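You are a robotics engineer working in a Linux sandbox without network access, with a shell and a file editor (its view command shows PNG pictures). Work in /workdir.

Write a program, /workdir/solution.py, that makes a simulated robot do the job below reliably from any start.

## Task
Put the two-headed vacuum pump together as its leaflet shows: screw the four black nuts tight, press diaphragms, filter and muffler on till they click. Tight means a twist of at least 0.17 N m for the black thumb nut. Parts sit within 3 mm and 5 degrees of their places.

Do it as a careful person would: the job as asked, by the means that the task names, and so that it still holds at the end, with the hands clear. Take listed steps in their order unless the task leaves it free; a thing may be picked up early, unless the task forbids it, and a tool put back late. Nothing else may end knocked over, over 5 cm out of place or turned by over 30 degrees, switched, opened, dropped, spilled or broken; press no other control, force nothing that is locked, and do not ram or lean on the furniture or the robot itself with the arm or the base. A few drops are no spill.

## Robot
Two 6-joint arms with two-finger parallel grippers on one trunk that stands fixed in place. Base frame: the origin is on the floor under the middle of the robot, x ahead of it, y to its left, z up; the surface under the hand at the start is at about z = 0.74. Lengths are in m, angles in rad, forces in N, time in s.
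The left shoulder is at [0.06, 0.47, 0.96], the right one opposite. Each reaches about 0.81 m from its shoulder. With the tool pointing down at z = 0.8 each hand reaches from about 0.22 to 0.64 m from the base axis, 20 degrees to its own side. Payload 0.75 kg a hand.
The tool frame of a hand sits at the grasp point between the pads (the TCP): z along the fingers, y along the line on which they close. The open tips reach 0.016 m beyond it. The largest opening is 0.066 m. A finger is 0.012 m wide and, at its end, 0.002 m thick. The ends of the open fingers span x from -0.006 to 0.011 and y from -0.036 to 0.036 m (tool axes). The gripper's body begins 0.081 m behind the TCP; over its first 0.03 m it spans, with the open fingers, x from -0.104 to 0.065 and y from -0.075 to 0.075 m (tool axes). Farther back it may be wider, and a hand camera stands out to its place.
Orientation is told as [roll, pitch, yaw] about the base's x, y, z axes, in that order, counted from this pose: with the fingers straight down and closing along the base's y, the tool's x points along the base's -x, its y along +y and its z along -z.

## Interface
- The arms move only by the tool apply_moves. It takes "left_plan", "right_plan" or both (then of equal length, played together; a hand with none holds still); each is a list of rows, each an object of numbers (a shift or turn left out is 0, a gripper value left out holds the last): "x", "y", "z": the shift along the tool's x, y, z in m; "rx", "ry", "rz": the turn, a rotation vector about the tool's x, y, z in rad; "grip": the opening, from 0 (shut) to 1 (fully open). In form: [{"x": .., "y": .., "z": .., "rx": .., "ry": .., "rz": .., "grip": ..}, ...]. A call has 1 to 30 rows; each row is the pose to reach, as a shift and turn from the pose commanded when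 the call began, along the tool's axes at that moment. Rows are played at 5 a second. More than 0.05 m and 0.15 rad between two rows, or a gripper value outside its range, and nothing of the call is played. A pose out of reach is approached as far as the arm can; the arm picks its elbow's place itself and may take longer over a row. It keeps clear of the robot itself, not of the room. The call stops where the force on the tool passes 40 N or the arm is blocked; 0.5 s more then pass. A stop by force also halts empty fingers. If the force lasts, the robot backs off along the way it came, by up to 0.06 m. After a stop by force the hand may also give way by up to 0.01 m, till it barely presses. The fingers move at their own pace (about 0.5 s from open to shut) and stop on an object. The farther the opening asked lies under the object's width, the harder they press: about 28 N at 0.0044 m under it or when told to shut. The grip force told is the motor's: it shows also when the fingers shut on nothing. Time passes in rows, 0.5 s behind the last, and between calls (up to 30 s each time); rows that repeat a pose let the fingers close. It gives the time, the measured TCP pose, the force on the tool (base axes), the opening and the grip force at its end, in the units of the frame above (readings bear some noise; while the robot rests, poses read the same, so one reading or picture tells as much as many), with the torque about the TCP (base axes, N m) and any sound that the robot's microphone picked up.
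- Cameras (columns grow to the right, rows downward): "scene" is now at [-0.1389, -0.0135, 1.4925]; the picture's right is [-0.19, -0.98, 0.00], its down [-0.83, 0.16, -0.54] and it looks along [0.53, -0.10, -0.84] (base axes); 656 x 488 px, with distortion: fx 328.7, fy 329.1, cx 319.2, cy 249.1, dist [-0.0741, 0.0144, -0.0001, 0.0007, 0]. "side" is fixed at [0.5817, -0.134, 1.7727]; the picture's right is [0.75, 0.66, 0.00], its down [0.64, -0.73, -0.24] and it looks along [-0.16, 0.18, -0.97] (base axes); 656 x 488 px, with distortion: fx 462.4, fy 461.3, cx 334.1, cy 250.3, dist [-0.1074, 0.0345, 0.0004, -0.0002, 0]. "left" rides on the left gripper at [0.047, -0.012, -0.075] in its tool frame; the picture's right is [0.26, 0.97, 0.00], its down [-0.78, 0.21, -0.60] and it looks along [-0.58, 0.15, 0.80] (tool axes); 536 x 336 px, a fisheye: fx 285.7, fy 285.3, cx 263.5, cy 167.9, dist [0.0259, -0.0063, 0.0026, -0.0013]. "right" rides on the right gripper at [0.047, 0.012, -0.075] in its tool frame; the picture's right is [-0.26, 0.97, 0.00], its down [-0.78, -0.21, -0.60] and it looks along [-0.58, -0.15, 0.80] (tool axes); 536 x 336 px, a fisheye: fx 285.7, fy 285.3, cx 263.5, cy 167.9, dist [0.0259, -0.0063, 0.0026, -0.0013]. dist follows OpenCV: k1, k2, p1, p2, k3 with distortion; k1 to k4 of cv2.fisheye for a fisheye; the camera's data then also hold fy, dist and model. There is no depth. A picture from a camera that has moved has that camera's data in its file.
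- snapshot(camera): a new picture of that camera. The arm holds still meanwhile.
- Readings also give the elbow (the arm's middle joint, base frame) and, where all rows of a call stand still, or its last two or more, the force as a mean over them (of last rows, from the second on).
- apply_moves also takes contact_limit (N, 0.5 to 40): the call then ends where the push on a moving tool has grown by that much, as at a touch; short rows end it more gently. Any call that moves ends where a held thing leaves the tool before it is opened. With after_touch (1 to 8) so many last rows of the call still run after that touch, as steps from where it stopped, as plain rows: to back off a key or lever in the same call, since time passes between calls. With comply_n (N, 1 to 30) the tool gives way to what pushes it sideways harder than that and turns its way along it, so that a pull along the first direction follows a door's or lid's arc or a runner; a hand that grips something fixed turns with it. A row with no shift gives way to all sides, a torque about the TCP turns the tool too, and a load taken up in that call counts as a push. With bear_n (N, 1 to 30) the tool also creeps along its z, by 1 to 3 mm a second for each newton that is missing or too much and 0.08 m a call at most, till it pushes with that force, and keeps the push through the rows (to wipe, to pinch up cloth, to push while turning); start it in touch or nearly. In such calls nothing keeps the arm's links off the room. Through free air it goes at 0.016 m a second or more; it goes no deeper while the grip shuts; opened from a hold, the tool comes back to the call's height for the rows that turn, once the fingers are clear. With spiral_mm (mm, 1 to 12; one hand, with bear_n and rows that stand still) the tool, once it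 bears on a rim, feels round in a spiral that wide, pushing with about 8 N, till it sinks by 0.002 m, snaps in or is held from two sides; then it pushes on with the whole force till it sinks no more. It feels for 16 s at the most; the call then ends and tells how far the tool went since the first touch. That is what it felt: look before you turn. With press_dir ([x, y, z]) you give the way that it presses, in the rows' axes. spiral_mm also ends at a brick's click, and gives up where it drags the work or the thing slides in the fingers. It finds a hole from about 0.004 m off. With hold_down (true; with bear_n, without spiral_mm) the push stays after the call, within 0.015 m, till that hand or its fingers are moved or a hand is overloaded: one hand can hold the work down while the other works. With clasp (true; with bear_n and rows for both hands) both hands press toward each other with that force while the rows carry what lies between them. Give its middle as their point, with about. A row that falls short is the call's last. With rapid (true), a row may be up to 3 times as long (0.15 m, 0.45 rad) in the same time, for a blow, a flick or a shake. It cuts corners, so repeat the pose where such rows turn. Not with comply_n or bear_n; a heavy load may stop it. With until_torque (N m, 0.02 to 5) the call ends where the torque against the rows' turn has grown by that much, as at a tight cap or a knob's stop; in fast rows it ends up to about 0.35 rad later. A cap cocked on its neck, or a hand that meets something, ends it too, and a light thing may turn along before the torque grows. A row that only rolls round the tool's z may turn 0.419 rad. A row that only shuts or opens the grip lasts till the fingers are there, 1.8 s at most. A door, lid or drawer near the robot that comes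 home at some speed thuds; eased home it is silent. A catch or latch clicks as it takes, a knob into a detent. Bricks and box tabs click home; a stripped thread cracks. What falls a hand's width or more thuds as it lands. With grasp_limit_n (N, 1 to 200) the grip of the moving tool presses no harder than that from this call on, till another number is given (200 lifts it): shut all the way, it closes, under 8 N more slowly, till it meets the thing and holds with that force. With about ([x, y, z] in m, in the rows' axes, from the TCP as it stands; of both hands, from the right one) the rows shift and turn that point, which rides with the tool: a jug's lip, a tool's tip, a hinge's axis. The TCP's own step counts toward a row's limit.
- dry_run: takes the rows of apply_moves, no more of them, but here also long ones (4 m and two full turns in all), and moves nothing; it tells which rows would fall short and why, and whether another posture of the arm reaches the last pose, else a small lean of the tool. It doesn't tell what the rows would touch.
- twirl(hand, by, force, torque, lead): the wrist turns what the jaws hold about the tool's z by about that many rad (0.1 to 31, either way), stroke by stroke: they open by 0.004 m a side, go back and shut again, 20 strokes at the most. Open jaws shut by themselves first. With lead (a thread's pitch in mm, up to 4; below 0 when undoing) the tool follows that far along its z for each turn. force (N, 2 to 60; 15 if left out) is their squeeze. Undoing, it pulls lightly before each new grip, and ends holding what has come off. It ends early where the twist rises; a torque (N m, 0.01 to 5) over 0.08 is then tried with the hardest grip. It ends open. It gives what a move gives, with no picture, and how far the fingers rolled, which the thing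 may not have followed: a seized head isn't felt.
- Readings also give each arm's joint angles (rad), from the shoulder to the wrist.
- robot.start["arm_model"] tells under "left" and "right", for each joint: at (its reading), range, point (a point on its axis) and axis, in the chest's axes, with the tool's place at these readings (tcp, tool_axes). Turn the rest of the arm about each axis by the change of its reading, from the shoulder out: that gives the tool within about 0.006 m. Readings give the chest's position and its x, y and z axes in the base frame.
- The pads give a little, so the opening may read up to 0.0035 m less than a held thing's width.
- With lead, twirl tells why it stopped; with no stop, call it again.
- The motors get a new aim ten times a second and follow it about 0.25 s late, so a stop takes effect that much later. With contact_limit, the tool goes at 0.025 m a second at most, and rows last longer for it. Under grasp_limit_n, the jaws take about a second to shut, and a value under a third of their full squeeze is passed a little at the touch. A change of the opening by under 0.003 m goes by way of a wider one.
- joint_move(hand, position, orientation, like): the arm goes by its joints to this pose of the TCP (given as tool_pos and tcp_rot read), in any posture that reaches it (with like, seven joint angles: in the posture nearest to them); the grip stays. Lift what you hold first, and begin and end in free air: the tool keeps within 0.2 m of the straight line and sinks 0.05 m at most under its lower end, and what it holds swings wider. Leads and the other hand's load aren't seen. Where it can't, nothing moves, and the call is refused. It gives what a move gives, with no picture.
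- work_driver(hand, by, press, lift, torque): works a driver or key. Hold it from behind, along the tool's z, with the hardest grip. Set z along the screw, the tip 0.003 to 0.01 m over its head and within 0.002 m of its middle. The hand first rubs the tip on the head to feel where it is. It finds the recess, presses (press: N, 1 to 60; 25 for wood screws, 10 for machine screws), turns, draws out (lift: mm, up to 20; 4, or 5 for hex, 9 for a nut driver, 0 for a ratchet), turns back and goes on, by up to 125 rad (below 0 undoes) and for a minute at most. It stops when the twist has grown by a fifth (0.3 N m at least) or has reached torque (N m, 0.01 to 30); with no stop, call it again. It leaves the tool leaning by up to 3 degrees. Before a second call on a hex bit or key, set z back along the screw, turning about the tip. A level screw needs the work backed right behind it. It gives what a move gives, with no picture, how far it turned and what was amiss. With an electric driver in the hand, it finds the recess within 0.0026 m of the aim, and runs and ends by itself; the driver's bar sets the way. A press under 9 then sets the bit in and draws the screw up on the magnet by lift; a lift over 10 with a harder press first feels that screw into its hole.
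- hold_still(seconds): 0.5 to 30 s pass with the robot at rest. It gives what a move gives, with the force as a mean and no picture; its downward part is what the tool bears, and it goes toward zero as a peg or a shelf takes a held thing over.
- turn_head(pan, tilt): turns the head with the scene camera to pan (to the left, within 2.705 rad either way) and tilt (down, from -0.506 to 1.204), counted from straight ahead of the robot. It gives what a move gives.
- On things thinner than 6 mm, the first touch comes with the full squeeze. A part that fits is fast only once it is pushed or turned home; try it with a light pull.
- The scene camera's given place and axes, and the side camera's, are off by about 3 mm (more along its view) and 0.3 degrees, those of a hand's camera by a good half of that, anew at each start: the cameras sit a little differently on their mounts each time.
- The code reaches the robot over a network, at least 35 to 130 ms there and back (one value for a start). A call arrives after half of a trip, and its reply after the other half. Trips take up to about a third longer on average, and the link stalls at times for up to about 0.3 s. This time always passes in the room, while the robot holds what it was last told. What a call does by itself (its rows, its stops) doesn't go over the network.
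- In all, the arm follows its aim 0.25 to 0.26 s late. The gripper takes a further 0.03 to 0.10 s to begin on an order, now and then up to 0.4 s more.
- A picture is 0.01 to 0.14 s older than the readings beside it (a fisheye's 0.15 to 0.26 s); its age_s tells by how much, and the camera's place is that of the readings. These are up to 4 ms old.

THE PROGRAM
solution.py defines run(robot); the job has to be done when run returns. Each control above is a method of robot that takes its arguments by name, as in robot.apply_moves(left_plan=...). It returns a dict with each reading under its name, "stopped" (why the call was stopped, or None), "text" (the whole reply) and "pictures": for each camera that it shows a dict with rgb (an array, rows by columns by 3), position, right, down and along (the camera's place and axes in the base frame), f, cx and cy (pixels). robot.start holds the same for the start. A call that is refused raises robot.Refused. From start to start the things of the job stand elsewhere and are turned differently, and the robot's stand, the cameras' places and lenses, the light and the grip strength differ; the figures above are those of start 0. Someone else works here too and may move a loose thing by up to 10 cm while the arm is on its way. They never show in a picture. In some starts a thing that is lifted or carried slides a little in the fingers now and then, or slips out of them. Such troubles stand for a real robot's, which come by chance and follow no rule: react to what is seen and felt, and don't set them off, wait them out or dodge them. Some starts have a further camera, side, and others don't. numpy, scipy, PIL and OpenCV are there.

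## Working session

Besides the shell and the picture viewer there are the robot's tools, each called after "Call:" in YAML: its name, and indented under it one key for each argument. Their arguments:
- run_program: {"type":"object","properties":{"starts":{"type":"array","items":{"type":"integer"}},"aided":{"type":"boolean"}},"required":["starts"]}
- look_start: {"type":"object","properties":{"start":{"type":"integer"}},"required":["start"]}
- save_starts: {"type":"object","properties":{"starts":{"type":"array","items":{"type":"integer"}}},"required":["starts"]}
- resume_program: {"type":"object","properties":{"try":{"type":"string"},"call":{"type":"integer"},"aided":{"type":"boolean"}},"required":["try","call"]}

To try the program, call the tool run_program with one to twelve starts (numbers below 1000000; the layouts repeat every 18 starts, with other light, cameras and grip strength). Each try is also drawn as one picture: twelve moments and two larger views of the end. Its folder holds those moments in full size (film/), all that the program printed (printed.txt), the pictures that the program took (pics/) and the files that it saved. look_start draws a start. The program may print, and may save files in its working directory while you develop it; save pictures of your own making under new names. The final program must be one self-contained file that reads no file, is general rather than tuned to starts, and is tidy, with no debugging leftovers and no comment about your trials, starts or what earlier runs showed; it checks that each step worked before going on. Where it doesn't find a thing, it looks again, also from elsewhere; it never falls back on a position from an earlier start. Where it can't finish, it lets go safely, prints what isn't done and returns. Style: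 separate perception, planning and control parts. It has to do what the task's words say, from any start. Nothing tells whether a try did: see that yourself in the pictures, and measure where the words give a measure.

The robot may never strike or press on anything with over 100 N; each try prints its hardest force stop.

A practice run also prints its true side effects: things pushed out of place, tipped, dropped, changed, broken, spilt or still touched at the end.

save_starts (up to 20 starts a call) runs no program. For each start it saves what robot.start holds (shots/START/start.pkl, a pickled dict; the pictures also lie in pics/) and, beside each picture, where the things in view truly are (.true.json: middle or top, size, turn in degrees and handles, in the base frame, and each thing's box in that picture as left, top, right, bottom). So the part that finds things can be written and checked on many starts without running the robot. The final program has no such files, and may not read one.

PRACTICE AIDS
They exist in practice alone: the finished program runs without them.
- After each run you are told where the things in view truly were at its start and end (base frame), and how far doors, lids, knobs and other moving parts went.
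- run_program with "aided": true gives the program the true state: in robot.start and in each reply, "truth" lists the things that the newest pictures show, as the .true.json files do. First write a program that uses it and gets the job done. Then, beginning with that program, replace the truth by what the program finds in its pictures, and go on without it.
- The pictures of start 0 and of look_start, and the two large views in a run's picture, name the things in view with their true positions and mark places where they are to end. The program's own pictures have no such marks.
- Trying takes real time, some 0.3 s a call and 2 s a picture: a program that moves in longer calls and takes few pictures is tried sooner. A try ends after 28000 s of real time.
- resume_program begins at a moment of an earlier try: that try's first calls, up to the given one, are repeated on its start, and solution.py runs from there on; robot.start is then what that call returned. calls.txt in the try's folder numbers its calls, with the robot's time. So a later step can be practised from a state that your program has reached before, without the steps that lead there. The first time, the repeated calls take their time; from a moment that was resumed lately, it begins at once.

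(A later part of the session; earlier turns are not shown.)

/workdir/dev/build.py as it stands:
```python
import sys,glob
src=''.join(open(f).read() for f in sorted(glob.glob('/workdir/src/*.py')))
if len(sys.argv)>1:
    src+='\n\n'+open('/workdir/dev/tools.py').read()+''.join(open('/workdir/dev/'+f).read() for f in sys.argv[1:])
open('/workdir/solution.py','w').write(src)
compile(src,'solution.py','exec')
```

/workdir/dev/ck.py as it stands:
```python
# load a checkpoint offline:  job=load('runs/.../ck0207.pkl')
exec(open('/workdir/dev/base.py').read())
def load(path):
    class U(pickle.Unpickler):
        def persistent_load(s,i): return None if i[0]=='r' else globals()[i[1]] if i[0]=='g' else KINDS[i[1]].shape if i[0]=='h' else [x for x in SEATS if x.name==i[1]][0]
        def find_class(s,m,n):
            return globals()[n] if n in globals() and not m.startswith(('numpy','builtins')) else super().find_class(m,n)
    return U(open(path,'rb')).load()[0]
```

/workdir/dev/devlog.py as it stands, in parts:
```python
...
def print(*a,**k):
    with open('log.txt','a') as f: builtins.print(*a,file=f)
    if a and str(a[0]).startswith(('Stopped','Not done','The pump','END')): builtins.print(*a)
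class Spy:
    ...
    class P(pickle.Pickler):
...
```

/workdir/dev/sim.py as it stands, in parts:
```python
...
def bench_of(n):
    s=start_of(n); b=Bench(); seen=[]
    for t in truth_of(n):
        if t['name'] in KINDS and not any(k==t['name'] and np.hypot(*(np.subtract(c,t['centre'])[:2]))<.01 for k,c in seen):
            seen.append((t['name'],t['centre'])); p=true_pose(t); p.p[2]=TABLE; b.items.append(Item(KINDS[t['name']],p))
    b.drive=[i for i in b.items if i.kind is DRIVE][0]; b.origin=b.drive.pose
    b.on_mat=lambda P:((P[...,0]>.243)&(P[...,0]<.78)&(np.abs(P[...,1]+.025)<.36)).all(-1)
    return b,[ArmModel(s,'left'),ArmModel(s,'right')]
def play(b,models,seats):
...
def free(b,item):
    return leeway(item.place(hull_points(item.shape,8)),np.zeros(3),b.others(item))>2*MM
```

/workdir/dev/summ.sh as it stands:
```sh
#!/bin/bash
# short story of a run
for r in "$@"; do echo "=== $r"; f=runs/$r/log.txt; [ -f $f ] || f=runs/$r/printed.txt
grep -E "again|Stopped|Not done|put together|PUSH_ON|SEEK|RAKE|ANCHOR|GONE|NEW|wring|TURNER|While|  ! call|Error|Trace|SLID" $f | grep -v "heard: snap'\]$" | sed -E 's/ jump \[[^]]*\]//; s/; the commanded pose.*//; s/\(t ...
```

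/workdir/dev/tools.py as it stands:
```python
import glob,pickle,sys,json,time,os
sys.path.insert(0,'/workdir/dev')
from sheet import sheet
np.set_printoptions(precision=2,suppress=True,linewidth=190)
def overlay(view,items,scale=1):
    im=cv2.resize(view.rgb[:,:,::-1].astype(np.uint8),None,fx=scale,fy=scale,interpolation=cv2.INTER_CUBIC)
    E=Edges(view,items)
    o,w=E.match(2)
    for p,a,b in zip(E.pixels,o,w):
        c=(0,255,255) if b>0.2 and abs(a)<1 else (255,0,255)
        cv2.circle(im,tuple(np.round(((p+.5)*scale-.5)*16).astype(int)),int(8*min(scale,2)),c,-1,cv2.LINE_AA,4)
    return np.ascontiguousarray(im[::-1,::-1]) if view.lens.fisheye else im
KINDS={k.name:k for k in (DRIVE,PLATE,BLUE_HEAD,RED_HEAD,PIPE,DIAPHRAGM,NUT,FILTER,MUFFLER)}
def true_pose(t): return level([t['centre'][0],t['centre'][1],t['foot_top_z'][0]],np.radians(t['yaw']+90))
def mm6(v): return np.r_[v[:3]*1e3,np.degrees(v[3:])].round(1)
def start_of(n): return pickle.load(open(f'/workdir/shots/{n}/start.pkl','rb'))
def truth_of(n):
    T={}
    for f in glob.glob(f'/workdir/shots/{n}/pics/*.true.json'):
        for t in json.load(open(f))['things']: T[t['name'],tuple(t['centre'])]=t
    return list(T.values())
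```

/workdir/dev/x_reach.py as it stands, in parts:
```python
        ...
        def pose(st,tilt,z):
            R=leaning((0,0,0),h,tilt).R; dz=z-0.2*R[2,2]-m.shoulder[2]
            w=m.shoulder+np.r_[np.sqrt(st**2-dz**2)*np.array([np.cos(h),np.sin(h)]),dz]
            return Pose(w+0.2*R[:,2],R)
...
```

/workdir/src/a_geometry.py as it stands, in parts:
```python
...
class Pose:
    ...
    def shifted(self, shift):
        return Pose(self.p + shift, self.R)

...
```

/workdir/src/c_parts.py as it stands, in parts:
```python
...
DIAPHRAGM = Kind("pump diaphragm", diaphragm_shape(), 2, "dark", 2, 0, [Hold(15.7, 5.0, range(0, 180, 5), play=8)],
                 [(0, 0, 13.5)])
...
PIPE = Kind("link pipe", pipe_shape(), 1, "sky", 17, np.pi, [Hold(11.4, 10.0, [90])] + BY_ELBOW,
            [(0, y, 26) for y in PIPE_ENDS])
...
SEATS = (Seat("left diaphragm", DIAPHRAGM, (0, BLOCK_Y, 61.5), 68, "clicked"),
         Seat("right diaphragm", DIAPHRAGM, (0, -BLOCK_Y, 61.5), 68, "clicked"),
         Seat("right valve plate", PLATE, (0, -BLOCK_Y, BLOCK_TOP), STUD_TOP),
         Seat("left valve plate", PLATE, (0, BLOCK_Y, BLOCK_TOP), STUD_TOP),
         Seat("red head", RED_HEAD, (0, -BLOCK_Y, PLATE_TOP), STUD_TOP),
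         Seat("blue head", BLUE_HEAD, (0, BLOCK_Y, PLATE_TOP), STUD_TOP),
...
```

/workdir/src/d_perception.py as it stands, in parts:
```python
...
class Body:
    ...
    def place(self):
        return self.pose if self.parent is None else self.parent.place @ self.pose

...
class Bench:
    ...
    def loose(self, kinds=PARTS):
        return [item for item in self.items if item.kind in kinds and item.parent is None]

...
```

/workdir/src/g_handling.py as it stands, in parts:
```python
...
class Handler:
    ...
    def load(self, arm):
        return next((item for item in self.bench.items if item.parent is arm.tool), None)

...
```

```bash
cd /workdir && export OMP_NUM_THREADS=1 OPENBLAS_NUM_THREADS=1; cat > dev/t16.py <<'E'
# offline: a diaphragm moved to behind the drive
exec(open('/workdir/dev/sim.py').read())
from multiprocessing import Pool
def case(a):
    n,k=a; rng=np.random.default_rng(n*100+k); b,models=bench_of(n); t0=time.time()
    ds=sorted(b.loose([DIAPHRAGM]),key=lambda i:-i.place.p[1])
    if len(ds)<2: return a,'two not known',[]
    it=ds[k%2]; p0=it.pose
    for _ in range(200):
        h=rng.uniform(0,2*np.pi); it.pose=p0.shifted(rng.uniform(.07,.1)*np.array([np.cos(h),np.sin(h),0]))
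        if free(b,it) and it.pose.p[0]<.69 and abs(it.pose.p[1]-b.drive.pose.p[1])<.075 and it.pose.p[0]>.58: break
    else: return a,'no place',[]
    where=(it.pose.p[:2]*1e3).round()
    return a,where,play(b,models,SEATS[:2])+[f'{time.time()-t0:.0f}s']
if __name__=='__main__':
    with Pool(int(os.environ.get('NP',2))) as P:
        for r in P.imap(case,[(n,k) for k in range(int(sys.argv[1]),int(sys.argv[2])) for n in range(18)]): print(r[0],r[1],*r[2],flush=True)
E
cat > /tmp/d2.py <<'E'
exec(open('/workdir/dev/sim.py').read())
job=load('/workdir/runs/039_start103/ck0074.pkl'); b=job.bench; t=time.time()
print(play(b,job.models,SEATS[1:2]),time.time()-t, b.loose([PIPE])[0].place.p,np.degrees(b.loose([PIPE])[0].place.yaw))
E
python3 /tmp/d2.py & python3 dev/t11.py 3; wait
```

```text
3 diaL11 r-plaL20 r-heaL11 r-heaR16 filR11 r-mufL7 40s
['relay-pipeL31', 'RAKE-pipeR24[ 646. -135.]', 'diapR7'] 63.95307993888855 [ 0.39 -0.02  0.74] -155.0
```

```bash
cd /workdir && export OMP_NUM_THREADS=1 OPENBLAS_NUM_THREADS=1; python3 dev/build.py devlog.py && (NP=1 nohup nice -n 19 python3 dev/t16.py 0 2 > /tmp/t16.txt 2>&1 &)
```

```text
(no output)
```

Call:
run_program:
  starts: [112,113,114,115,116,117,118,119,120,121,122,123]
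  aided: true

```text
start 112: the program ran to its end; ended at 1728 s after 1009 calls; force stops 0; side effects: none; picture: runs/040_start112/film.png
truly, at the start (base frame, m): valve plate middle [0.57, 0.174, 0.745], turned -106.0 degrees; blue pump head middle [0.543, -0.278, 0.752], turned -73.0 degrees; valve plate middle [0.56, -0.182, 0.745], turned -88.0 degrees; red pump head middle [0.438, 0.229, 0.752], turned -86.0 degrees; link pipe middle [0.418, -0.015, 0.753], turned -69.0 degrees; pump diaphragm middle [0.669, 0.166, 0.747], turned -85.0 degrees; black thumb nut middle [0.347, 0.034, 0.747], turned -73.0 degrees; black thumb nut middle [0.467, 0.116, 0.747], turned -69.0 degrees; pump diaphragm middle [0.659, -0.143, 0.747], turned -96.0 degrees; black thumb nut middle [0.436, -0.118, 0.747], turned -87.0 degrees; black thumb nut middle [0.377, -0.131, 0.747], turned -116.0 degrees; inlet filter middle [0.639, -0.254, 0.76], turned -68.0 degrees; exhaust muffler middle [0.681, 0.259, 0.755], turned -81.0 degrees; pump drive middle [0.54, -0.025, 0.79], turned -90.0 degrees
truly, at the end (base frame, m): valve plate middle [0.536, 0.045, 0.811], turned -90.0 degrees; blue pump head middle [0.535, 0.045, 0.828], turned -89.0 degrees; valve plate middle [0.537, -0.094, 0.811], turned -89.0 degrees; red pump head middle [0.536, -0.095, 0.828], turned -89.0 degrees; link pipe middle [0.535, -0.025, 0.841], turned -90.0 degrees; pump diaphragm middle [0.536, 0.046, 0.808], turned -130.0 degrees; black thumb nut middle [0.496, 0.045, 0.835], turned -90.0 degrees; black thumb nut middle [0.576, 0.046, 0.835], turned -176.0 degrees; pump diaphragm middle [0.537, -0.094, 0.808], turned -67.0 degrees; black thumb nut middle [0.577, -0.094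, 0.835], turned -153.0 degrees; black thumb nut middle [0.497, -0.095, 0.835], turned -151.0 degrees; inlet filter middle [0.535, 0.061, 0.851], turned -73.0 degrees; exhaust muffler middle [0.537, -0.111, 0.847], turned -115.0 degrees; ejector silencer middle [0.43, -0.575, 0.754], turned -90.0 degrees; cup stem middle [0.56, -0.445, 0.769], turned 90.0 degrees; cup stem middle [0.56, -0.485, 0.769], turned 90.0 degrees
The pump is put together.
END calls 1009 t 1727.6 cpu 154.195866604

start 113: the program ran to its end; ended at 1451 s after 832 calls; force stops 0; side effects: none; picture: runs/040_start113/film.png
truly, at the start (base frame, m): valve plate middle [0.536, 0.14, 0.745], turned -85.0 degrees; blue pump head middle [0.433, -0.279, 0.752], turned -80.0 degrees; valve plate middle [0.527, -0.176, 0.745], turned -92.0 degrees; red pump head middle [0.535, 0.225, 0.752], turned -102.0 degrees; link pipe middle [0.421, -0.04, 0.753], turned -99.0 degrees; pump diaphragm middle [0.628, 0.142, 0.747], turned -87.0 degrees; black thumb nut middle [0.372, 0.086, 0.747], turned -59.0 degrees; black thumb nut middle [0.43, 0.108, 0.747], turned -87.0 degrees; pump diaphragm middle [0.578, -0.282, 0.747], turned -107.0 degrees; black thumb nut middle [0.347, -0.022, 0.747], turned -112.0 degrees; black thumb nut middle [0.372, -0.153, 0.747], turned -111.0 degrees; inlet filter middle [0.549, -0.344, 0.76], turned -87.0 degrees; exhaust muffler middle [0.668, 0.213, 0.755], turned -89.0 degrees; pump drive middle [0.54, -0.025, 0.79], turned -90.0 degrees
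truly, at the end (base frame, m): valve plate middle [0.539, 0.045, 0.811], turned -90.0 degrees; blue pump head middle [0.538, 0.045, 0.828], turned -89.0 degrees; valve plate middle [0.539, -0.096, 0.811], turned -90.0 degrees; red pump head middle [0.538, -0.095, 0.828], turned -89.0 degrees; link pipe middle [0.538, -0.025, 0.841], turned -90.0 degrees; pump diaphragm middle [0.539, 0.045, 0.808], turned -128.0 degrees; black thumb nut middle [0.499, 0.045, 0.835], turned -166.0 degrees; black thumb nut middle [0.579, 0.045, 0.835], turned -154.0 degrees; pump diaphragm middle [0.539, -0.095, 0.808], turned -92.0 degrees; black thumb nut middle [0.499, -0.095, 0.835], turned -175.0 degrees; black thumb nut middle [0.579, -0.095, 0.835], turned 155.0 degrees; inlet filter middle [0.538, 0.061, 0.851], turned -16.0 degrees; exhaust muffler middle [0.538, -0.111, 0.847], turned -109.0 degrees; ejector silencer middle [0.43, -0.575, 0.754], turned -90.0 degrees; cup stem middle [0.56, -0.445, 0.769], turned 90.0 degrees; cup stem middle [0.56, -0.485, 0.769], turned 90.0 degrees
The pump is put together.
END calls 832 t 1450.8 cpu 117.284424938

start 114: the program ran to its end; ended at 1361 s after 779 calls; force stops 0; side effects: none; picture: runs/040_start114/film.png
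truly, at the start (base frame, m): valve plate middle [0.561, 0.147, 0.745], turned -93.0 degrees; blue pump head middle [0.494, -0.296, 0.752], turned -113.0 degrees; valve plate middle [0.581, -0.201, 0.745], turned -89.0 degrees; red pump head middle [0.511, 0.237, 0.752], turned -106.0 degrees; link pipe middle [0.431, -0.01, 0.753], turned -87.0 degrees; pump diaphragm middle [0.607, 0.218, 0.747], turned -90.0 degrees; black thumb nut middle [0.381, 0.047, 0.747], turned -78.0 degrees; black thumb nut middle [0.366, 0.115, 0.747], turned -63.0 degrees; pump diaphragm middle [0.668, -0.195, 0.747], turned -90.0 degrees; black thumb nut middle [0.378, -0.032, 0.747], turned -110.0 degrees; black thumb nut middle [0.368, -0.106, 0.747], turned -96.0 degrees; inlet filter middle [0.608, -0.277, 0.76], turned -99.0 degrees; exhaust muffler middle [0.669, 0.203, 0.755], turned -59.0 degrees; pump drive middle [0.54, -0.025, 0.79], turned -90.0 degrees
truly, at the end (base frame, m): valve plate middle [0.54, 0.044, 0.811], turned -90.0 degrees; blue pump head middle [0.54, 0.044, 0.828], turned -90.0 degrees; valve plate middle [0.539, -0.094, 0.811], turned -90.0 degrees; red pump head middle [0.537, -0.096, 0.828], turned -90.0 degrees; link pipe middle [0.539, -0.026, 0.841], turned -91.0 degrees; pump diaphragm middle [0.539, 0.045, 0.808], turned -92.0 degrees; black thumb nut middle [0.499, 0.045, 0.835], turned -119.0 degrees; black thumb nut middle [0.579, 0.045, 0.835], turned -144.0 degrees; pump diaphragm middle [0.538, -0.095, 0.808], turned -39.0 degrees; black thumb nut middle [0.498, -0.095, 0.835], turned 134.0 degrees; black thumb nut middle [0.578, -0.095, 0.835], turned 125.0 degrees; inlet filter middle [0.54, 0.06, 0.851], turned -33.0 degrees;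 exhaust muffler middle [0.537, -0.112, 0.847], turned -126.0 degrees; ejector silencer middle [0.43, -0.575, 0.754], turned -90.0 degrees; cup stem middle [0.56, -0.445, 0.769], turned 90.0 degrees; cup stem middle [0.56, -0.485, 0.769], turned 90.0 degrees
The pump is put together.
END calls 779 t 1361.4 cpu 102.422886763

start 115: the program ran to its end; ended at 1361 s after 770 calls; force stops 0; side effects: none; picture: runs/040_start115/film.png
truly, at the start (base frame, m): valve plate middle [0.537, 0.142, 0.745], turned -103.0 degrees; blue pump head middle [0.55, -0.31, 0.752], turned -84.0 degrees; valve plate middle [0.559, -0.2, 0.745], turned -107.0 degrees; red pump head middle [0.559, 0.242, 0.752], turned -97.0 degrees; link pipe middle [0.403, -0.024, 0.753], turned -114.0 degrees; pump diaphragm middle [0.665, 0.137, 0.747], turned -82.0 degrees; black thumb nut middle [0.393, 0.113, 0.747], turned -75.0 degrees; black thumb nut middle [0.446, 0.192, 0.747], turned -85.0 degrees; pump diaphragm middle [0.669, -0.218, 0.747], turned -84.0 degrees; black thumb nut middle [0.375, -0.139, 0.747], turned -102.0 degrees; black thumb nut middle [0.409, -0.217, 0.747], turned -86.0 degrees; inlet filter middle [0.757, -0.264, 0.76], turned -91.0 degrees; exhaust muffler middle [0.69, 0.221, 0.755], turned -78.0 degrees; pump drive middle [0.54, -0.025, 0.79], turned -90.0 degrees
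truly, at the end (base frame, m): valve plate middle [0.54, 0.043, 0.811], turned -91.0 degrees; blue pump head middle [0.54, 0.043, 0.828], turned -91.0 degrees; valve plate middle [0.537, -0.095, 0.811], turned -91.0 degrees; red pump head middle [0.537, -0.096, 0.828], turned -90.0 degrees; link pipe middle [0.538, -0.027, 0.841], turned -91.0 degrees; pump diaphragm middle [0.54, 0.044, 0.808], turned -124.0 degrees; black thumb nut middle [0.5, 0.045, 0.835], turned 173.0 degrees; black thumb nut middle [0.58, 0.043, 0.835], turned -65.0 degrees; pump diaphragm middle [0.537, -0.096, 0.808], turned -104.0 degrees; black thumb nut middle [0.497, -0.095, 0.835], turned -143.0 degrees; black thumb nut middle [0.577, -0.097, 0.835], turned -166.0 degrees; inlet filter middle [0.54, 0.059, 0.851], turned 22.0 degrees; exhaust muffler middle [0.537, -0.112, 0.847], turned -99.0 degrees; ejector silencer middle [0.43, -0.575, 0.754], turned -90.0 degrees; cup stem middle [0.56, -0.445, 0.769], turned 90.0 degrees; cup stem middle [0.56, -0.485, 0.769], turned 90.0 degrees
The pump is put together.
END calls 770 t 1360.8 cpu 103.370266808

start 116: the program ran to its end; ended at 1304 s after 762 calls; force stops 0; side effects: none; picture: runs/040_start116/film.png
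truly, at the start (base frame, m): valve plate middle [0.538, 0.134, 0.745], turned -82.0 degrees; blue pump head middle [0.535, -0.285, 0.752], turned -61.0 degrees; valve plate middle [0.556, -0.192, 0.745], turned -89.0 degrees; red pump head middle [0.563, 0.238, 0.752], turned -88.0 degrees; link pipe middle [0.391, -0.061, 0.753], turned -92.0 degrees; pump diaphragm middle [0.633, 0.1, 0.747], turned -93.0 degrees; black thumb nut middle [0.365, 0.061, 0.747], turned -73.0 degrees; black thumb nut middle [0.433, 0.162, 0.747], turned -113.0 degrees; pump diaphragm middle [0.663, -0.191, 0.747], turned -92.0 degrees; black thumb nut middle [0.349, -0.068, 0.747], turned -105.0 degrees; black thumb nut middle [0.412, -0.219, 0.747], turned -58.0 degrees; inlet filter middle [0.639, -0.272, 0.76], turned -106.0 degrees; exhaust muffler middle [0.675, 0.237, 0.755], turned -110.0 degrees; pump drive middle [0.54, -0.025, 0.79], turned -90.0 degrees
truly, at the end (base frame, m): valve plate middle [0.538, 0.045, 0.811], turned -89.0 degrees; blue pump head middle [0.538, 0.044, 0.828], turned -89.0 degrees; valve plate middle [0.539, -0.095, 0.811], turned -89.0 degrees; red pump head middle [0.539, -0.096, 0.828], turned -90.0 degrees; link pipe middle [0.539, -0.026, 0.841], turned -90.0 degrees; pump diaphragm middle [0.539, 0.045, 0.808], turned -126.0 degrees; black thumb nut middle [0.499, 0.045, 0.835], turned -147.0 degrees; black thumb nut middle [0.579, 0.045, 0.835], turned 165.0 degrees; pump diaphragm middle [0.54, -0.095, 0.808], turned -111.0 degrees; black thumb nut middle [0.5, -0.095, 0.835], turned -154.0 degrees; black thumb nut middle [0.58, -0.095, 0.835], turned -35.0 degrees; inlet filter middle [0.538, 0.06, 0.851], turned -39.0 degrees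; exhaust muffler middle [0.539, -0.112, 0.847], turned -153.0 degrees; ejector silencer middle [0.43, -0.575, 0.754], turned -90.0 degrees; cup stem middle [0.56, -0.445, 0.769], turned 90.0 degrees; cup stem middle [0.56, -0.485, 0.769], turned 90.0 degrees
The pump is put together.
END calls 762 t 1304.1 cpu 89.101410257

start 117: the program ran to its end; ended at 1309 s after 757 calls; force stops 0; side effects: none; picture: runs/040_start117/film.png
truly, at the start (base frame, m): valve plate middle [0.55, 0.146, 0.745], turned -85.0 degrees; blue pump head middle [0.52, -0.281, 0.752], turned -89.0 degrees; valve plate middle [0.522, -0.196, 0.745], turned -78.0 degrees; red pump head middle [0.46, 0.23, 0.752], turned -86.0 degrees; link pipe middle [0.394, -0.023, 0.753], turned -69.0 degrees; pump diaphragm middle [0.646, 0.119, 0.747], turned -116.0 degrees; black thumb nut middle [0.437, 0.089, 0.747], turned -89.0 degrees; black thumb nut middle [0.351, 0.084, 0.747], turned -104.0 degrees; pump diaphragm middle [0.649, -0.104, 0.747], turned -76.0 degrees; black thumb nut middle [0.417, -0.122, 0.747], turned -86.0 degrees; black thumb nut middle [0.408, -0.197, 0.747], turned -86.0 degrees; inlet filter middle [0.63, -0.18, 0.76], turned -75.0 degrees; exhaust muffler middle [0.684, 0.234, 0.755], turned -110.0 degrees; pump drive middle [0.54, -0.025, 0.79], turned -90.0 degrees
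truly, at the end (base frame, m): valve plate middle [0.541, 0.043, 0.811], turned -90.0 degrees; blue pump head middle [0.54, 0.043, 0.828], turned -90.0 degrees; valve plate middle [0.541, -0.095, 0.811], turned -90.0 degrees; red pump head middle [0.54, -0.096, 0.828], turned -89.0 degrees; link pipe middle [0.54, -0.027, 0.841], turned -90.0 degrees; pump diaphragm middle [0.541, 0.044, 0.808], turned -155.0 degrees; black thumb nut middle [0.581, 0.044, 0.835], turned -105.0 degrees; black thumb nut middle [0.501, 0.044, 0.835], turned -128.0 degrees; pump diaphragm middle [0.541, -0.096, 0.808], turned -64.0 degrees; black thumb nut middle [0.501, -0.096, 0.835], turned -132.0 degrees; black thumb nut middle [0.581, -0.096, 0.835], turned -71.0 degrees; inlet filter middle [0.54, 0.059, 0.851], turned -94.0 degrees; exhaust muffler middle [0.54, -0.112, 0.847], turned 171.0 degrees; cup stem middle [0.56, -0.445, 0.769], turned 90.0 degrees; ejector silencer middle [0.43, -0.575, 0.754], turned -90.0 degrees; cup stem middle [0.56, -0.485, 0.769], turned 90.0 degrees
The pump is put together.
END calls 757 t 1308.6 cpu 92.542694542

start 118: the program ran to its end; ended at 1374 s after 757 calls; force stops 3, the hardest at 40 N; side effects: none; picture: runs/040_start118/film.png
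truly, at the start (base frame, m): valve plate middle [0.55, 0.144, 0.745], turned -88.0 degrees; blue pump head middle [0.58, -0.322, 0.752], turned -121.0 degrees; valve plate middle [0.525, -0.192, 0.745], turned -87.0 degrees; red pump head middle [0.531, 0.235, 0.752], turned -79.0 degrees; link pipe middle [0.434, -0.031, 0.753], turned -68.0 degrees; pump diaphragm middle [0.655, 0.157, 0.747], turned -98.0 degrees; black thumb nut middle [0.377, 0.088, 0.747], turned -95.0 degrees; black thumb nut middle [0.308, 0.01, 0.747], turned -52.0 degrees; pump diaphragm middle [0.648, -0.097, 0.747], turned -96.0 degrees; black thumb nut middle [0.364, -0.028, 0.747], turned -112.0 degrees; black thumb nut middle [0.411, -0.232, 0.747], turned -106.0 degrees; inlet filter middle [0.735, -0.266, 0.76], turned -95.0 degrees; exhaust muffler middle [0.632, 0.268, 0.755], turned -82.0 degrees; pump drive middle [0.54, -0.025, 0.79], turned -90.0 degrees
truly, at the end (base frame, m): valve plate middle [0.529, 0.049, 0.811], turned -88.0 degrees; blue pump head middle [0.53, 0.048, 0.828], turned -88.0 degrees; valve plate middle [0.532, -0.091, 0.811], turned -88.0 degrees; red pump head middle [0.532, -0.091, 0.828], turned -87.0 degrees; link pipe middle [0.531, -0.021, 0.841], turned 90.0 degrees; pump diaphragm middle [0.529, 0.049, 0.808], turned -141.0 degrees; black thumb nut middle [0.569, 0.05, 0.835], turned -70.0 degrees; black thumb nut middle [0.493, -0.092, 0.835], turned -120.0 degrees; pump diaphragm middle [0.533, -0.091, 0.808], turned -159.0 degrees; black thumb nut middle [0.489, 0.048, 0.835], turned -131.0 degrees; black thumb nut middle [0.573, -0.09, 0.835], turned -79.0 degrees; inlet filter middle [0.529, 0.064, 0.851], turned -76.0 degrees;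 exhaust muffler middle [0.533, -0.107, 0.847], turned -139.0 degrees; ejector silencer middle [0.43, -0.575, 0.754], turned -90.0 degrees; cup stem middle [0.56, -0.445, 0.769], turned 90.0 degrees; cup stem middle [0.56, -0.485, 0.769], turned 90.0 degrees
The pump is put together.
END calls 757 t 1374.4 cpu 119.423883932

start 119: the program ran to its end; ended at 1411 s after 837 calls; force stops 0; side effects: none; picture: runs/040_start119/film.png
truly, at the start (base frame, m): valve plate middle [0.529, 0.131, 0.745], turned -95.0 degrees; blue pump head middle [0.573, -0.281, 0.752], turned -103.0 degrees; valve plate middle [0.568, -0.178, 0.745], turned -89.0 degrees; red pump head middle [0.564, 0.236, 0.752], turned -103.0 degrees; link pipe middle [0.413, -0.01, 0.753], turned -104.0 degrees; pump diaphragm middle [0.665, 0.102, 0.747], turned -83.0 degrees; black thumb nut middle [0.429, 0.092, 0.747], turned -88.0 degrees; black thumb nut middle [0.41, 0.182, 0.747], turned -81.0 degrees; pump diaphragm middle [0.668, -0.164, 0.747], turned -104.0 degrees; black thumb nut middle [0.359, -0.107, 0.747], turned -88.0 degrees; black thumb nut middle [0.442, -0.154, 0.747], turned -91.0 degrees; inlet filter middle [0.693, -0.308, 0.76], turned -98.0 degrees; exhaust muffler middle [0.719, 0.231, 0.755], turned -83.0 degrees; pump drive middle [0.54, -0.025, 0.79], turned -90.0 degrees
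truly, at the end (base frame, m): valve plate middle [0.54, 0.044, 0.811], turned -90.0 degrees; blue pump head middle [0.538, 0.044, 0.828], turned -89.0 degrees; valve plate middle [0.54, -0.096, 0.811], turned -89.0 degrees; red pump head middle [0.54, -0.096, 0.828], turned -89.0 degrees; link pipe middle [0.539, -0.026, 0.841], turned -89.0 degrees; pump diaphragm middle [0.539, 0.044, 0.808], turned -118.0 degrees; black thumb nut middle [0.499, 0.044, 0.835], turned -151.0 degrees; black thumb nut middle [0.579, 0.045, 0.835], turned -152.0 degrees; pump diaphragm middle [0.541, -0.096, 0.808], turned -57.0 degrees; black thumb nut middle [0.501, -0.096, 0.835], turned -129.0 degrees; black thumb nut middle [0.581, -0.095, 0.835], turned -163.0 degrees; inlet filter middle [0.538, 0.06, 0.851], turned -31.0 degrees; exhaust muffler middle [0.54, -0.112, 0.847], turned -175.0 degrees; ejector silencer middle [0.43, -0.575, 0.754], turned -90.0 degrees; cup stem middle [0.56, -0.445, 0.769], turned 90.0 degrees; cup stem middle [0.56, -0.485, 0.769], turned 90.0 degrees
The pump is put together.
END calls 837 t 1411.0 cpu 99.539130995

start 120: the program ran to its end; ended at 1378 s after 779 calls; force stops 0; side effects: none; picture: runs/040_start120/film.png
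truly, at the start (base frame, m): valve plate middle [0.542, 0.154, 0.745], turned -100.0 degrees; blue pump head middle [0.507, -0.283, 0.752], turned -98.0 degrees; valve plate middle [0.519, -0.2, 0.745], turned -86.0 degrees; red pump head middle [0.569, 0.243, 0.752], turned -81.0 degrees; link pipe middle [0.443, -0.04, 0.753], turned -88.0 degrees; pump diaphragm middle [0.64, 0.161, 0.747], turned -94.0 degrees; black thumb nut middle [0.341, -0.016, 0.747], turned -115.0 degrees; black thumb nut middle [0.439, 0.068, 0.747], turned -93.0 degrees; pump diaphragm middle [0.67, -0.189, 0.747], turned -82.0 degrees; black thumb nut middle [0.395, -0.126, 0.747], turned -60.0 degrees; black thumb nut middle [0.306, -0.064, 0.747], turned -64.0 degrees; inlet filter middle [0.606, -0.307, 0.76], turned -122.0 degrees; exhaust muffler middle [0.664, 0.254, 0.755], turned -76.0 degrees; pump drive middle [0.54, -0.025, 0.79], turned -90.0 degrees
truly, at the end (base frame, m): valve plate middle [0.54, 0.044, 0.811], turned -90.0 degrees; blue pump head middle [0.539, 0.044, 0.828], turned -90.0 degrees; valve plate middle [0.539, -0.095, 0.811], turned -90.0 degrees; red pump head middle [0.539, -0.095, 0.828], turned -90.0 degrees; link pipe middle [0.539, -0.026, 0.841], turned -90.0 degrees; pump diaphragm middle [0.54, 0.044, 0.808], turned 43.0 degrees; black thumb nut middle [0.5, 0.045, 0.835], turned -138.0 degrees; black thumb nut middle [0.58, 0.044, 0.835], turned 165.0 degrees; pump diaphragm middle [0.54, -0.096, 0.808], turned -37.0 degrees; black thumb nut middle [0.58, -0.096, 0.835], turned -67.0 degrees; black thumb nut middle [0.5, -0.095, 0.835], turned -121.0 degrees; inlet filter middle [0.539, 0.06, 0.851], turned -51.0 degrees; exhaust muffler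 middle [0.539, -0.111, 0.847], turned -128.0 degrees; ejector silencer middle [0.43, -0.575, 0.754], turned -90.0 degrees; cup stem middle [0.56, -0.445, 0.769], turned 90.0 degrees; cup stem middle [0.56, -0.485, 0.769], turned 90.0 degrees
The pump is put together.
END calls 779 t 1377.5 cpu 106.494984417

start 121: the program ran to its end; ended at 1543 s after 898 calls; force stops 4, the hardest at 40 N; side effects: none; picture: runs/040_start121/film.png
truly, at the start (base frame, m): valve plate middle [0.531, 0.133, 0.745], turned -88.0 degrees; blue pump head middle [0.543, -0.291, 0.752], turned -120.0 degrees; valve plate middle [0.552, -0.193, 0.745], turned -83.0 degrees; red pump head middle [0.575, 0.224, 0.752], turned -102.0 degrees; link pipe middle [0.442, -0.018, 0.753], turned -75.0 degrees; pump diaphragm middle [0.642, 0.139, 0.747], turned -74.0 degrees; black thumb nut middle [0.339, -0.028, 0.747], turned -80.0 degrees; black thumb nut middle [0.326, 0.066, 0.747], turned -106.0 degrees; pump diaphragm middle [0.633, -0.103, 0.747], turned -92.0 degrees; black thumb nut middle [0.384, -0.145, 0.747], turned -105.0 degrees; black thumb nut middle [0.362, -0.084, 0.747], turned -84.0 degrees; inlet filter middle [0.662, -0.223, 0.76], turned -86.0 degrees; exhaust muffler middle [0.695, 0.259, 0.755], turned -93.0 degrees; pump drive middle [0.54, -0.025, 0.79], turned -90.0 degrees
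truly, at the end (base frame, m): valve plate middle [0.529, 0.051, 0.811], turned -88.0 degrees; blue pump head middle [0.531, 0.05, 0.828], turned -89.0 degrees; valve plate middle [0.534, -0.088, 0.811], turned -89.0 degrees; red pump head middle [0.533, -0.09, 0.828], turned -88.0 degrees; link pipe middle [0.532, -0.02, 0.841], turned -89.0 degrees; pump diaphragm middle [0.53, 0.051, 0.808], turned -112.0 degrees; black thumb nut middle [0.49, 0.05, 0.835], turned -117.0 degrees; black thumb nut middle [0.57, 0.052, 0.835], turned -69.0 degrees; pump diaphragm middle [0.533, -0.089, 0.808], turned -14.0 degrees; black thumb nut middle [0.573, -0.088, 0.835], turned -95.0 degrees; black thumb nut middle [0.493, -0.09, 0.835], turned -136.0 degrees; inlet filter middle [0.531, 0.066, 0.851], turned -29.0 degrees; exhaust muffler middle [0.533, -0.106, 0.847], turned -115.0 degrees; cup stem middle [0.56, -0.445, 0.769], turned 90.0 degrees; ejector silencer middle [0.43, -0.575, 0.754], turned -90.0 degrees; cup stem middle [0.56, -0.485, 0.769], turned 90.0 degrees
The pump is put together.
END calls 898 t 1543.3 cpu 213.719695221

start 122: the program ran to its end; ended at 1401 s after 764 calls; force stops 0; side effects: none; picture: runs/040_start122/film.png
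truly, at the start (base frame, m): valve plate middle [0.545, 0.137, 0.745], turned -82.0 degrees; blue pump head middle [0.464, -0.285, 0.752], turned -68.0 degrees; valve plate middle [0.526, -0.19, 0.745], turned -82.0 degrees; red pump head middle [0.465, 0.247, 0.752], turned -95.0 degrees; link pipe middle [0.443, -0.035, 0.753], turned -92.0 degrees; pump diaphragm middle [0.655, 0.1, 0.747], turned -62.0 degrees; black thumb nut middle [0.371, 0.022, 0.747], turned -116.0 degrees; black thumb nut middle [0.447, 0.135, 0.747], turned -100.0 degrees; pump diaphragm middle [0.636, -0.13, 0.747], turned -97.0 degrees; black thumb nut middle [0.369, -0.091, 0.747], turned -107.0 degrees; black thumb nut middle [0.422, -0.188, 0.747], turned -54.0 degrees; inlet filter middle [0.698, -0.297, 0.76], turned -86.0 degrees; exhaust muffler middle [0.677, 0.185, 0.755], turned -93.0 degrees; pump drive middle [0.54, -0.025, 0.79], turned -90.0 degrees
truly, at the end (base frame, m): valve plate middle [0.543, 0.042, 0.811], turned -91.0 degrees; blue pump head middle [0.542, 0.041, 0.828], turned -91.0 degrees; valve plate middle [0.54, -0.097, 0.811], turned -91.0 degrees; red pump head middle [0.539, -0.098, 0.828], turned -90.0 degrees; link pipe middle [0.54, -0.028, 0.841], turned -91.0 degrees; pump diaphragm middle [0.543, 0.042, 0.808], turned -99.0 degrees; black thumb nut middle [0.503, 0.043, 0.835], turned -128.0 degrees; black thumb nut middle [0.583, 0.041, 0.835], turned -91.0 degrees; pump diaphragm middle [0.54, -0.098, 0.808], turned -91.0 degrees; black thumb nut middle [0.5, -0.097, 0.835], turned 139.0 degrees; black thumb nut middle [0.58, -0.098, 0.835], turned -48.0 degrees; inlet filter middle [0.542, 0.057, 0.851], turned -87.0 degrees; exhaust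 muffler middle [0.539, -0.114, 0.847], turned -100.0 degrees; ejector silencer middle [0.43, -0.575, 0.754], turned -90.0 degrees; cup stem middle [0.56, -0.445, 0.769], turned 90.0 degrees; cup stem middle [0.56, -0.485, 0.769], turned 90.0 degrees
The pump is put together.
END calls 764 t 1401.3 cpu 109.711606272

start 123: the program ran to its end; ended at 1393 s after 801 calls; force stops 0; side effects: none; picture: runs/040_start123/film.png
truly, at the start (base frame, m): valve plate middle [0.566, 0.152, 0.745], turned -93.0 degrees; blue pump head middle [0.557, -0.31, 0.752], turned -83.0 degrees; valve plate middle [0.548, -0.2, 0.745], turned -112.0 degrees; red pump head middle [0.573, 0.244, 0.752], turned -80.0 degrees; link pipe middle [0.415, -0.017, 0.753], turned -82.0 degrees; pump diaphragm middle [0.665, 0.139, 0.747], turned -86.0 degrees; black thumb nut middle [0.391, 0.09, 0.747], turned -120.0 degrees; black thumb nut middle [0.346, 0.108, 0.747], turned -94.0 degrees; pump diaphragm middle [0.661, -0.162, 0.747], turned -112.0 degrees; black thumb nut middle [0.4, -0.112, 0.747], turned -118.0 degrees; black thumb nut middle [0.46, -0.236, 0.747], turned -72.0 degrees; inlet filter middle [0.641, -0.325, 0.76], turned -93.0 degrees; exhaust muffler middle [0.682, 0.251, 0.755], turned -113.0 degrees; pump drive middle [0.54, -0.025, 0.79], turned -90.0 degrees
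truly, at the end (base frame, m): valve plate middle [0.539, 0.045, 0.811], turned -90.0 degrees; blue pump head middle [0.539, 0.044, 0.828], turned -90.0 degrees; valve plate middle [0.539, -0.095, 0.811], turned -90.0 degrees; red pump head middle [0.539, -0.095, 0.828], turned -90.0 degrees; link pipe middle [0.539, -0.025, 0.841], turned -90.0 degrees; pump diaphragm middle [0.54, 0.045, 0.808], turned -131.0 degrees; black thumb nut middle [0.58, 0.045, 0.835], turned -135.0 degrees; black thumb nut middle [0.5, 0.045, 0.835], turned 151.0 degrees; pump diaphragm middle [0.54, -0.095, 0.808], turned -68.0 degrees; black thumb nut middle [0.5, -0.095, 0.835], turned -166.0 degrees; black thumb nut middle [0.58, -0.095, 0.835], turned -151.0 degrees; inlet filter middle [0.539, 0.06, 0.851], turned -97.0 degrees; exhaust muffler middle [0.539, -0.111, 0.847], turned 176.0 degrees; ejector silencer middle [0.43, -0.575, 0.754], turned -90.0 degrees; cup stem middle [0.56, -0.445, 0.769], turned 90.0 degrees; cup stem middle [0.56, -0.485, 0.769], turned 90.0 degrees
The pump is put together.
END calls 801 t 1393.2 cpu 119.421867013
```

```bash
cd /workdir; cp -r src src_run040; for s in $(seq 112 123); do W=150 dev/summ.sh 040_start$s | grep -v -E "wring|TURNER| look "; grep -E "wring|CHECKPOINT" runs/040_start$s/log.txt | awk '/wring/{l=$(NF-1)} /CHECK/{if(l)printf "%s ",l; l=""} END{print " <- overturn"}'; done; cat /tmp/t16.txt
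```

```text
=== 040_start112
blue head: the blue head does not go on; trying again.
  ANCHOR c292 l adriftFalse miss [ 1.8 -2.4 12.1] st0.573
  ANCHOR c294 l adriftFalse miss [ 0.7 -5.1 14.5] st0.553
  ANCHOR c303 l adriftFalse miss [ 4.  -5.1 12.6] st0.547
  ANCHOR c305 l adriftFalse miss [ 3.  -5.8 17.4] st0.554
blue head: the blue pump head is no longer where it was; trying again.
  ANCHOR c337 l adriftFalse miss [ 1.9 -6.5 15.8] st0.552
  ANCHOR c339 l adriftFalse miss [ 2.7 -5.  16.3] st0.553
blue head: the blue pump head is no longer where it was; trying again.
  ANCHOR c347 l adriftFalse miss [ 0.8 -5.4 11.8] st0.550
  ANCHOR c349 l adriftFalse miss [ 3.2 -3.9 15.2] st0.560
  ANCHOR c351 l adriftFalse miss [ 2.9 -3.7 10.7] st0.559
blue head: the blue pump head is no longer where it was; trying again.
  ANCHOR c391 l adriftFalse miss [ 1.9 -6.5 17.7] st0.551
  ANCHOR c393 l adriftFalse miss [ 0.  -3.7 11.6] st0.552
blue head: the blue pump head is no longer where it was; trying again.
  ANCHOR c408 l adriftFalse miss [ 1.3 -4.2 15.3] st0.567
  ANCHOR c410 l adriftFalse miss [ 0.9 -6.8 15.9] st0.578
  ANCHOR c412 l adriftFalse miss [-0.  -4.8 17.4] st0.580
  ANCHOR c425 l adriftFalse miss [ 0.9 -1.4 11.1] st0.578
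  ANCHOR c427 l adriftFalse miss [ 2.9 -0.8 12.3] st0.576
  ANCHOR c446 l adriftFalse miss [ 0.6 -1.1  8. ] st0.459
  ANCHOR c461 l adriftFalse miss [ 2.2 -2.5  8.8] st0.578
  ANCHOR c463 l adriftFalse miss [-0.1 -1.1  7.7] st0.579
   ! call 610 t=963.4 stopped in row 21 (left hand): the held thing left the tool
  ANCHOR c614 l adriftTrue miss [ -1.7  -1.2 -14. ] st0.581
   ! call 753 t=1294.5 stopped in row 16 (right hand): the held thing left the tool
  ANCHOR c757 r adriftTrue miss [ -1.    0.8 -12.4] st0.581
  ANCHOR c915 r adriftFalse miss [-2.4 -1.1 -7.3] st0.586
The pump is put together.
67.0 26.0 27.0 26.0  <- overturn
=== 040_start113
PUSH_ON link pipe [ 0.   -0.05  0.  ]
PUSH_ON -> True
PUSH_ON link pipe [0.   0.05 0.  ]
PUSH_ON -> True
The pump is put together.
42.0 92.0 43.0 40.0  <- overturn
=== 040_start114
right diaphragm: the pump diaphragm is no longer where it was; trying again.
   ! call 417 t=709.1 stopped in row 21 (left hand): the held thing left the tool
  ANCHOR c421 l adriftTrue miss [ -1.3   0.9 -14.4] st0.581
The pump is put together.
36.0 36.0 80.0 93.0  <- overturn
=== 040_start115
  ANCHOR c703 l adriftFalse miss [-1.8  1.8 -6.7] st0.580
The pump is put together.
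34.0 84.0 33.0 48.0  <- overturn
=== 040_start116
The pump is put together.
31.0 84.0 31.0 28.0  <- overturn
=== 040_start117
near left nut: the black thumb nut is no longer where it was; trying again.
PUSH_ON link pipe [ 0.   -0.05  0.  ]
PUSH_ON -> True
PUSH_ON link pipe [0.   0.05 0.  ]
PUSH_ON -> True
The pump is put together.
75.0 31.0 29.0 48.0  <- overturn
=== 040_start118
   ! call 58 t=96.3 stopped in row 4 (left hand): the force on the tool passed its limit at 40 N 
   ! call 59 t=97.7 stopped in row 4 (left hand): the force on the tool passed its limit at 40 N 
   ! call 60 t=99.0 stopped in row 4 (left hand): the force on the tool passed its limit at 40 N 
  ANCHOR c66 l adriftTrue miss [-2.1 -0.3 -5. ] st0.365
The pump is put together.
33.0 36.0 32.0 48.0  <- overturn
=== 040_start119
   ! call 335 t=474.5 stopped in row 14 (left hand): the held thing left the tool
  ANCHOR c339 l adriftTrue miss [ -1.    1.3 -16.1] st0.585
   ! call 470 t=762.7 stopped in row 19 (left hand): the held thing left the tool
  ANCHOR c474 l adriftTrue miss [ -1.6   1.4 -15. ] st0.584
   ! call 584 t=988.0 stopped in row 18 (right hand): the held thing left the tool
  ANCHOR c588 r adriftTrue miss [ -1.7  -1.3 -11.3] st0.586
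PUSH_ON link pipe [ 0.   -0.05  0.  ]
PUSH_ON -> True
PUSH_ON link pipe [0.   0.05 0.  ]
PUSH_ON -> True
The pump is put together.
28.0 59.0 29.0 31.0  <- overturn
=== 040_start120
left diaphragm: the pump diaphragm is no longer where it was; trying again.
The pump is put together.
75.0 50.0 32.0 35.0  <- overturn
=== 040_start121
   ! call 63 t=96.3 stopped in row 4 (left hand): the force on the tool passed its limit at 40 N 
   ! call 64 t=97.5 stopped in row 4 (left hand): the force on the tool passed its limit at 40 N 
   ! call 65 t=98.8 stopped in row 4 (left hand): the force on the tool passed its limit at 40 N 
  ANCHOR c71 l adriftTrue miss [-1.6 -1.5 -4.5] st0.354
right diaphragm: the pump diaphragm is no longer where it was; trying again.
  RAKE pump diaphragm [663. -41. 740.] pull [ -17. -115.    0.]
  RAKED [array([531.,  51.]), array([ 670., -132.])]
   ! call 314 t=477.9 None ['heard: thud']
   ! call 315 t=478.9 stopped in row 3 (right hand): the held thing left the tool
blue head: the blue pump head slipped out of the fingers; trying again.
  ANCHOR c319 r adriftTrue miss [ 0.1  1.6 -5. ] st0.360
   ! call 511 t=806.7 stopped in row 1 (left hand): the force on the tool passed its limit at 40 N 
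   ! call 536 t=904.2 stopped in row 19 (left hand): the held thing left the tool
  ANCHOR c540 l adriftTrue miss [-0.3  4.6 -3.4] st0.587
The pump is put together.
34.0 51.0 30.0 35.0  <- overturn
=== 040_start122
link pipe: the link pipe is no longer where it was; trying again.
The pump is put together.
36.0 36.0 35.0 92.0  <- overturn
=== 040_start123
  SEEK 0.44 -> 0.40 [0. 0. 0. 0. 0. 0.]
blue head: something lies where the blue pump head was to go; trying again.
   ! call 333 t=549.3 stopped in row 13 (left hand): the held thing left the tool
  ANCHOR c337 l adriftTrue miss [ -0.1   2.5 -13.8] st0.581
   ! call 442 t=748.9 stopped in row 18 (left hand): the held thing left the tool
  ANCHOR c446 l adriftTrue miss [ -1.5   1.3 -13.9] st0.586
The pump is put together.
74.0 79.0 41.0 52.0  <- overturn
(0, 0) [644.  50.] RAKE-pipeL12[630. 108.] diapL7 SHIFT[-30.  15.] diapR16 19s
(1, 0) [639.  42.] RAKE-pipeL18[639. 120.] diapL7 diapR8 7s
(2, 0) [654.  46.] RAKE-pipeL14[669. 164.] diapL8 diapR6 7s
(3, 0) [663.   8.] relay-pipeR28 RAKE-pipeL21[648. 126.] diapL8 diapR6 77s
(4, 0) no place
(5, 0) [646.  49.] SHIFT[-20. -10.] relay-diapL30 diapL6 diapR3 18s
(6, 0) no place
(7, 0) [649.  42.] RAKE-pipeL14[635. 120.] diapL7 diapR6 8s
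(8, 0) [637.  14.] RAKE-pipeL23[637. 112.] diapL8 diapR7 14s
(9, 0) [654.  34.] RAKE-pipeL20[639. 112.] diapL8 diapR18 31s
(10, 0) no place
(11, 0) [656.  32.] RAKE-pipeL15[641. 110.] diapL8 diapR8 12s
(12, 0) no place
(13, 0) [679.  49.] RAKE-pipeL16[636. 108.] diapL8 SHIFT[-15.  10.] diapR10 16s
(14, 0) [656.  13.] RAKE-pipeL23[641. 131.] diapL7 diapR9 7s
(15, 0) [652.  48.] RAKE-pipeL13[667. 166.] diapL8 diapR7 7s
(16, 0) [665. -11.] relay-pipeL37 RAKE-pipeL28[650. 127.] diapL8 diapR7 69s
(17, 0) [654.  12.] RAKE-pipeL34[668. 110.] diapL11 diapR7 8s
(0, 1) [631. -17.] diapL9 SHIFT[-30.  15.] FAIL right diaphragm 94s
(1, 1) [653. -59.] diapL11 RAKE-pipeR16[ 653. -157.] diapR7 8s
(2, 1) no place
(3, 1) no place
(4, 1) [638. -48.] diapL8 RAKE-pipeR27[ 667. -166.] diapR8 13s
(5, 1) no place
(6, 1) [657. -99.] diapL6 SHIFT[-40.   0.] diapR12 31s
(7, 1) no place
(8, 1) [635. -95.] diapL8 SHIFT[-40.   5.] diapR12 9s
(9, 1) [622. -35.] diapL8 SHIFT[-25. -10.] relay-pipeL36 RAKE-pipeL28[622.  83.] relay-diapL15 diapR3 91s
(10, 1) [685.  -9.] diapL7 relay-pipeL38 RAKE-pipeL30[640. 110.] relay-diapL15 diapR4 93s
(11, 1) [668. -84.] diapL11 RAKE-pipeR16[ 668. -162.] diapR8 12s
(12, 1) [669. -93.] diapL6 RAKE-pipeR13[ 654. -151.] diapR7 16s
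(13, 1) [660. -37.] diapL7 relay-pipeR33 RAKE-pipeR26[ 645. -155.] diapR7 80s
(14, 1) [656. -37.] diapL10 RAKE-pipeR33[ 656. -155.] diapR7 6s
(15, 1) [624. -84.] diapL9 SHIFT[-35.  15.] diapR11 6s
(16, 1) no place
(17, 1) [633. -86.] diapL14 RAKE-pipeR10[ 663. -164.] diapR7 20s
```

```bash
cd /workdir && sed -n '/ended\|parts went\|turned/p' runs/040_start112/printed.txt | head; ls runs/040_start112 | grep -v -E "^v|^ck"; python3 dev/t14.py 'runs/040*/log.txt' none | head; for k in diaphragm plate head nut pipe filter muffler; do python3 dev/t14.py 'runs/040*/log.txt' $k | grep -E "^   " | awk -v k=$k '{s=""; n=0; for(i=1;i<=NF;i++) if($i ~ /^[pf][0-9]/) {s=s" "$i; n++}; if(n>3) printf "%s %s %s |", $1,$2, s} END{print " <-" k "\n"}' | sed 's/040_start//g' | fold -w 220; done
```

```text
calls.txt
film
film.png
lag.pkl
log.txt
pics
printed.txt
solution.py
diaphragm 24 mean [-0.4 -0.1  0.7] sd [0.5 1.  0.4] max [1.7 1.9 1.7] felt 16
plate 24 mean [-0.4 -0.1  0.8] sd [0.7 0.6 0.6] max [1.8 1.3 2.6] felt 1
head 28 mean [-0.1  2.5  3. ] sd [0.7 5.4 5.6] max [ 1.7 16.3 23.9] felt 6
nut 48 mean [ 0.5  0.2 -0.3] sd [0.8 0.5 0.7] max [2.4 1.3 2.1] felt 16
pipe 12 mean [ 0.2 -0.4  1. ] sd [0.3 0.6 0.8] max [0.8 1.3 2.4] felt 7
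filter 12 mean [-0.2  0.2  0.6] sd [0.6 0.5 0.3] max [1.7 1.  1.2] felt 7
muffler 12 mean [ 0.1 -1.1  1.3] sd [0.7 0.5 0.3] max [1.3 1.9 1.8] felt 5
 <-diaphragm

 <-plate

112 v0246  p113.1 f113.2 f113.2 p113.4 |112 v0258  p113.1 f113.1 f113.1 p113.0 |112 v0270  p112.9 f113.0 f113.1 p113.1 |112 v0282  p113.1 f112.9 f112.9 p113.0 |112 v0431  p100.5 f100.2 f82.9 p76.0 | <-head

 <-nut

122 v0673  p94.6 f91.3 p87.4 f87.1 p87.3 | <-pipe

 <-filter

 <-muffler
```

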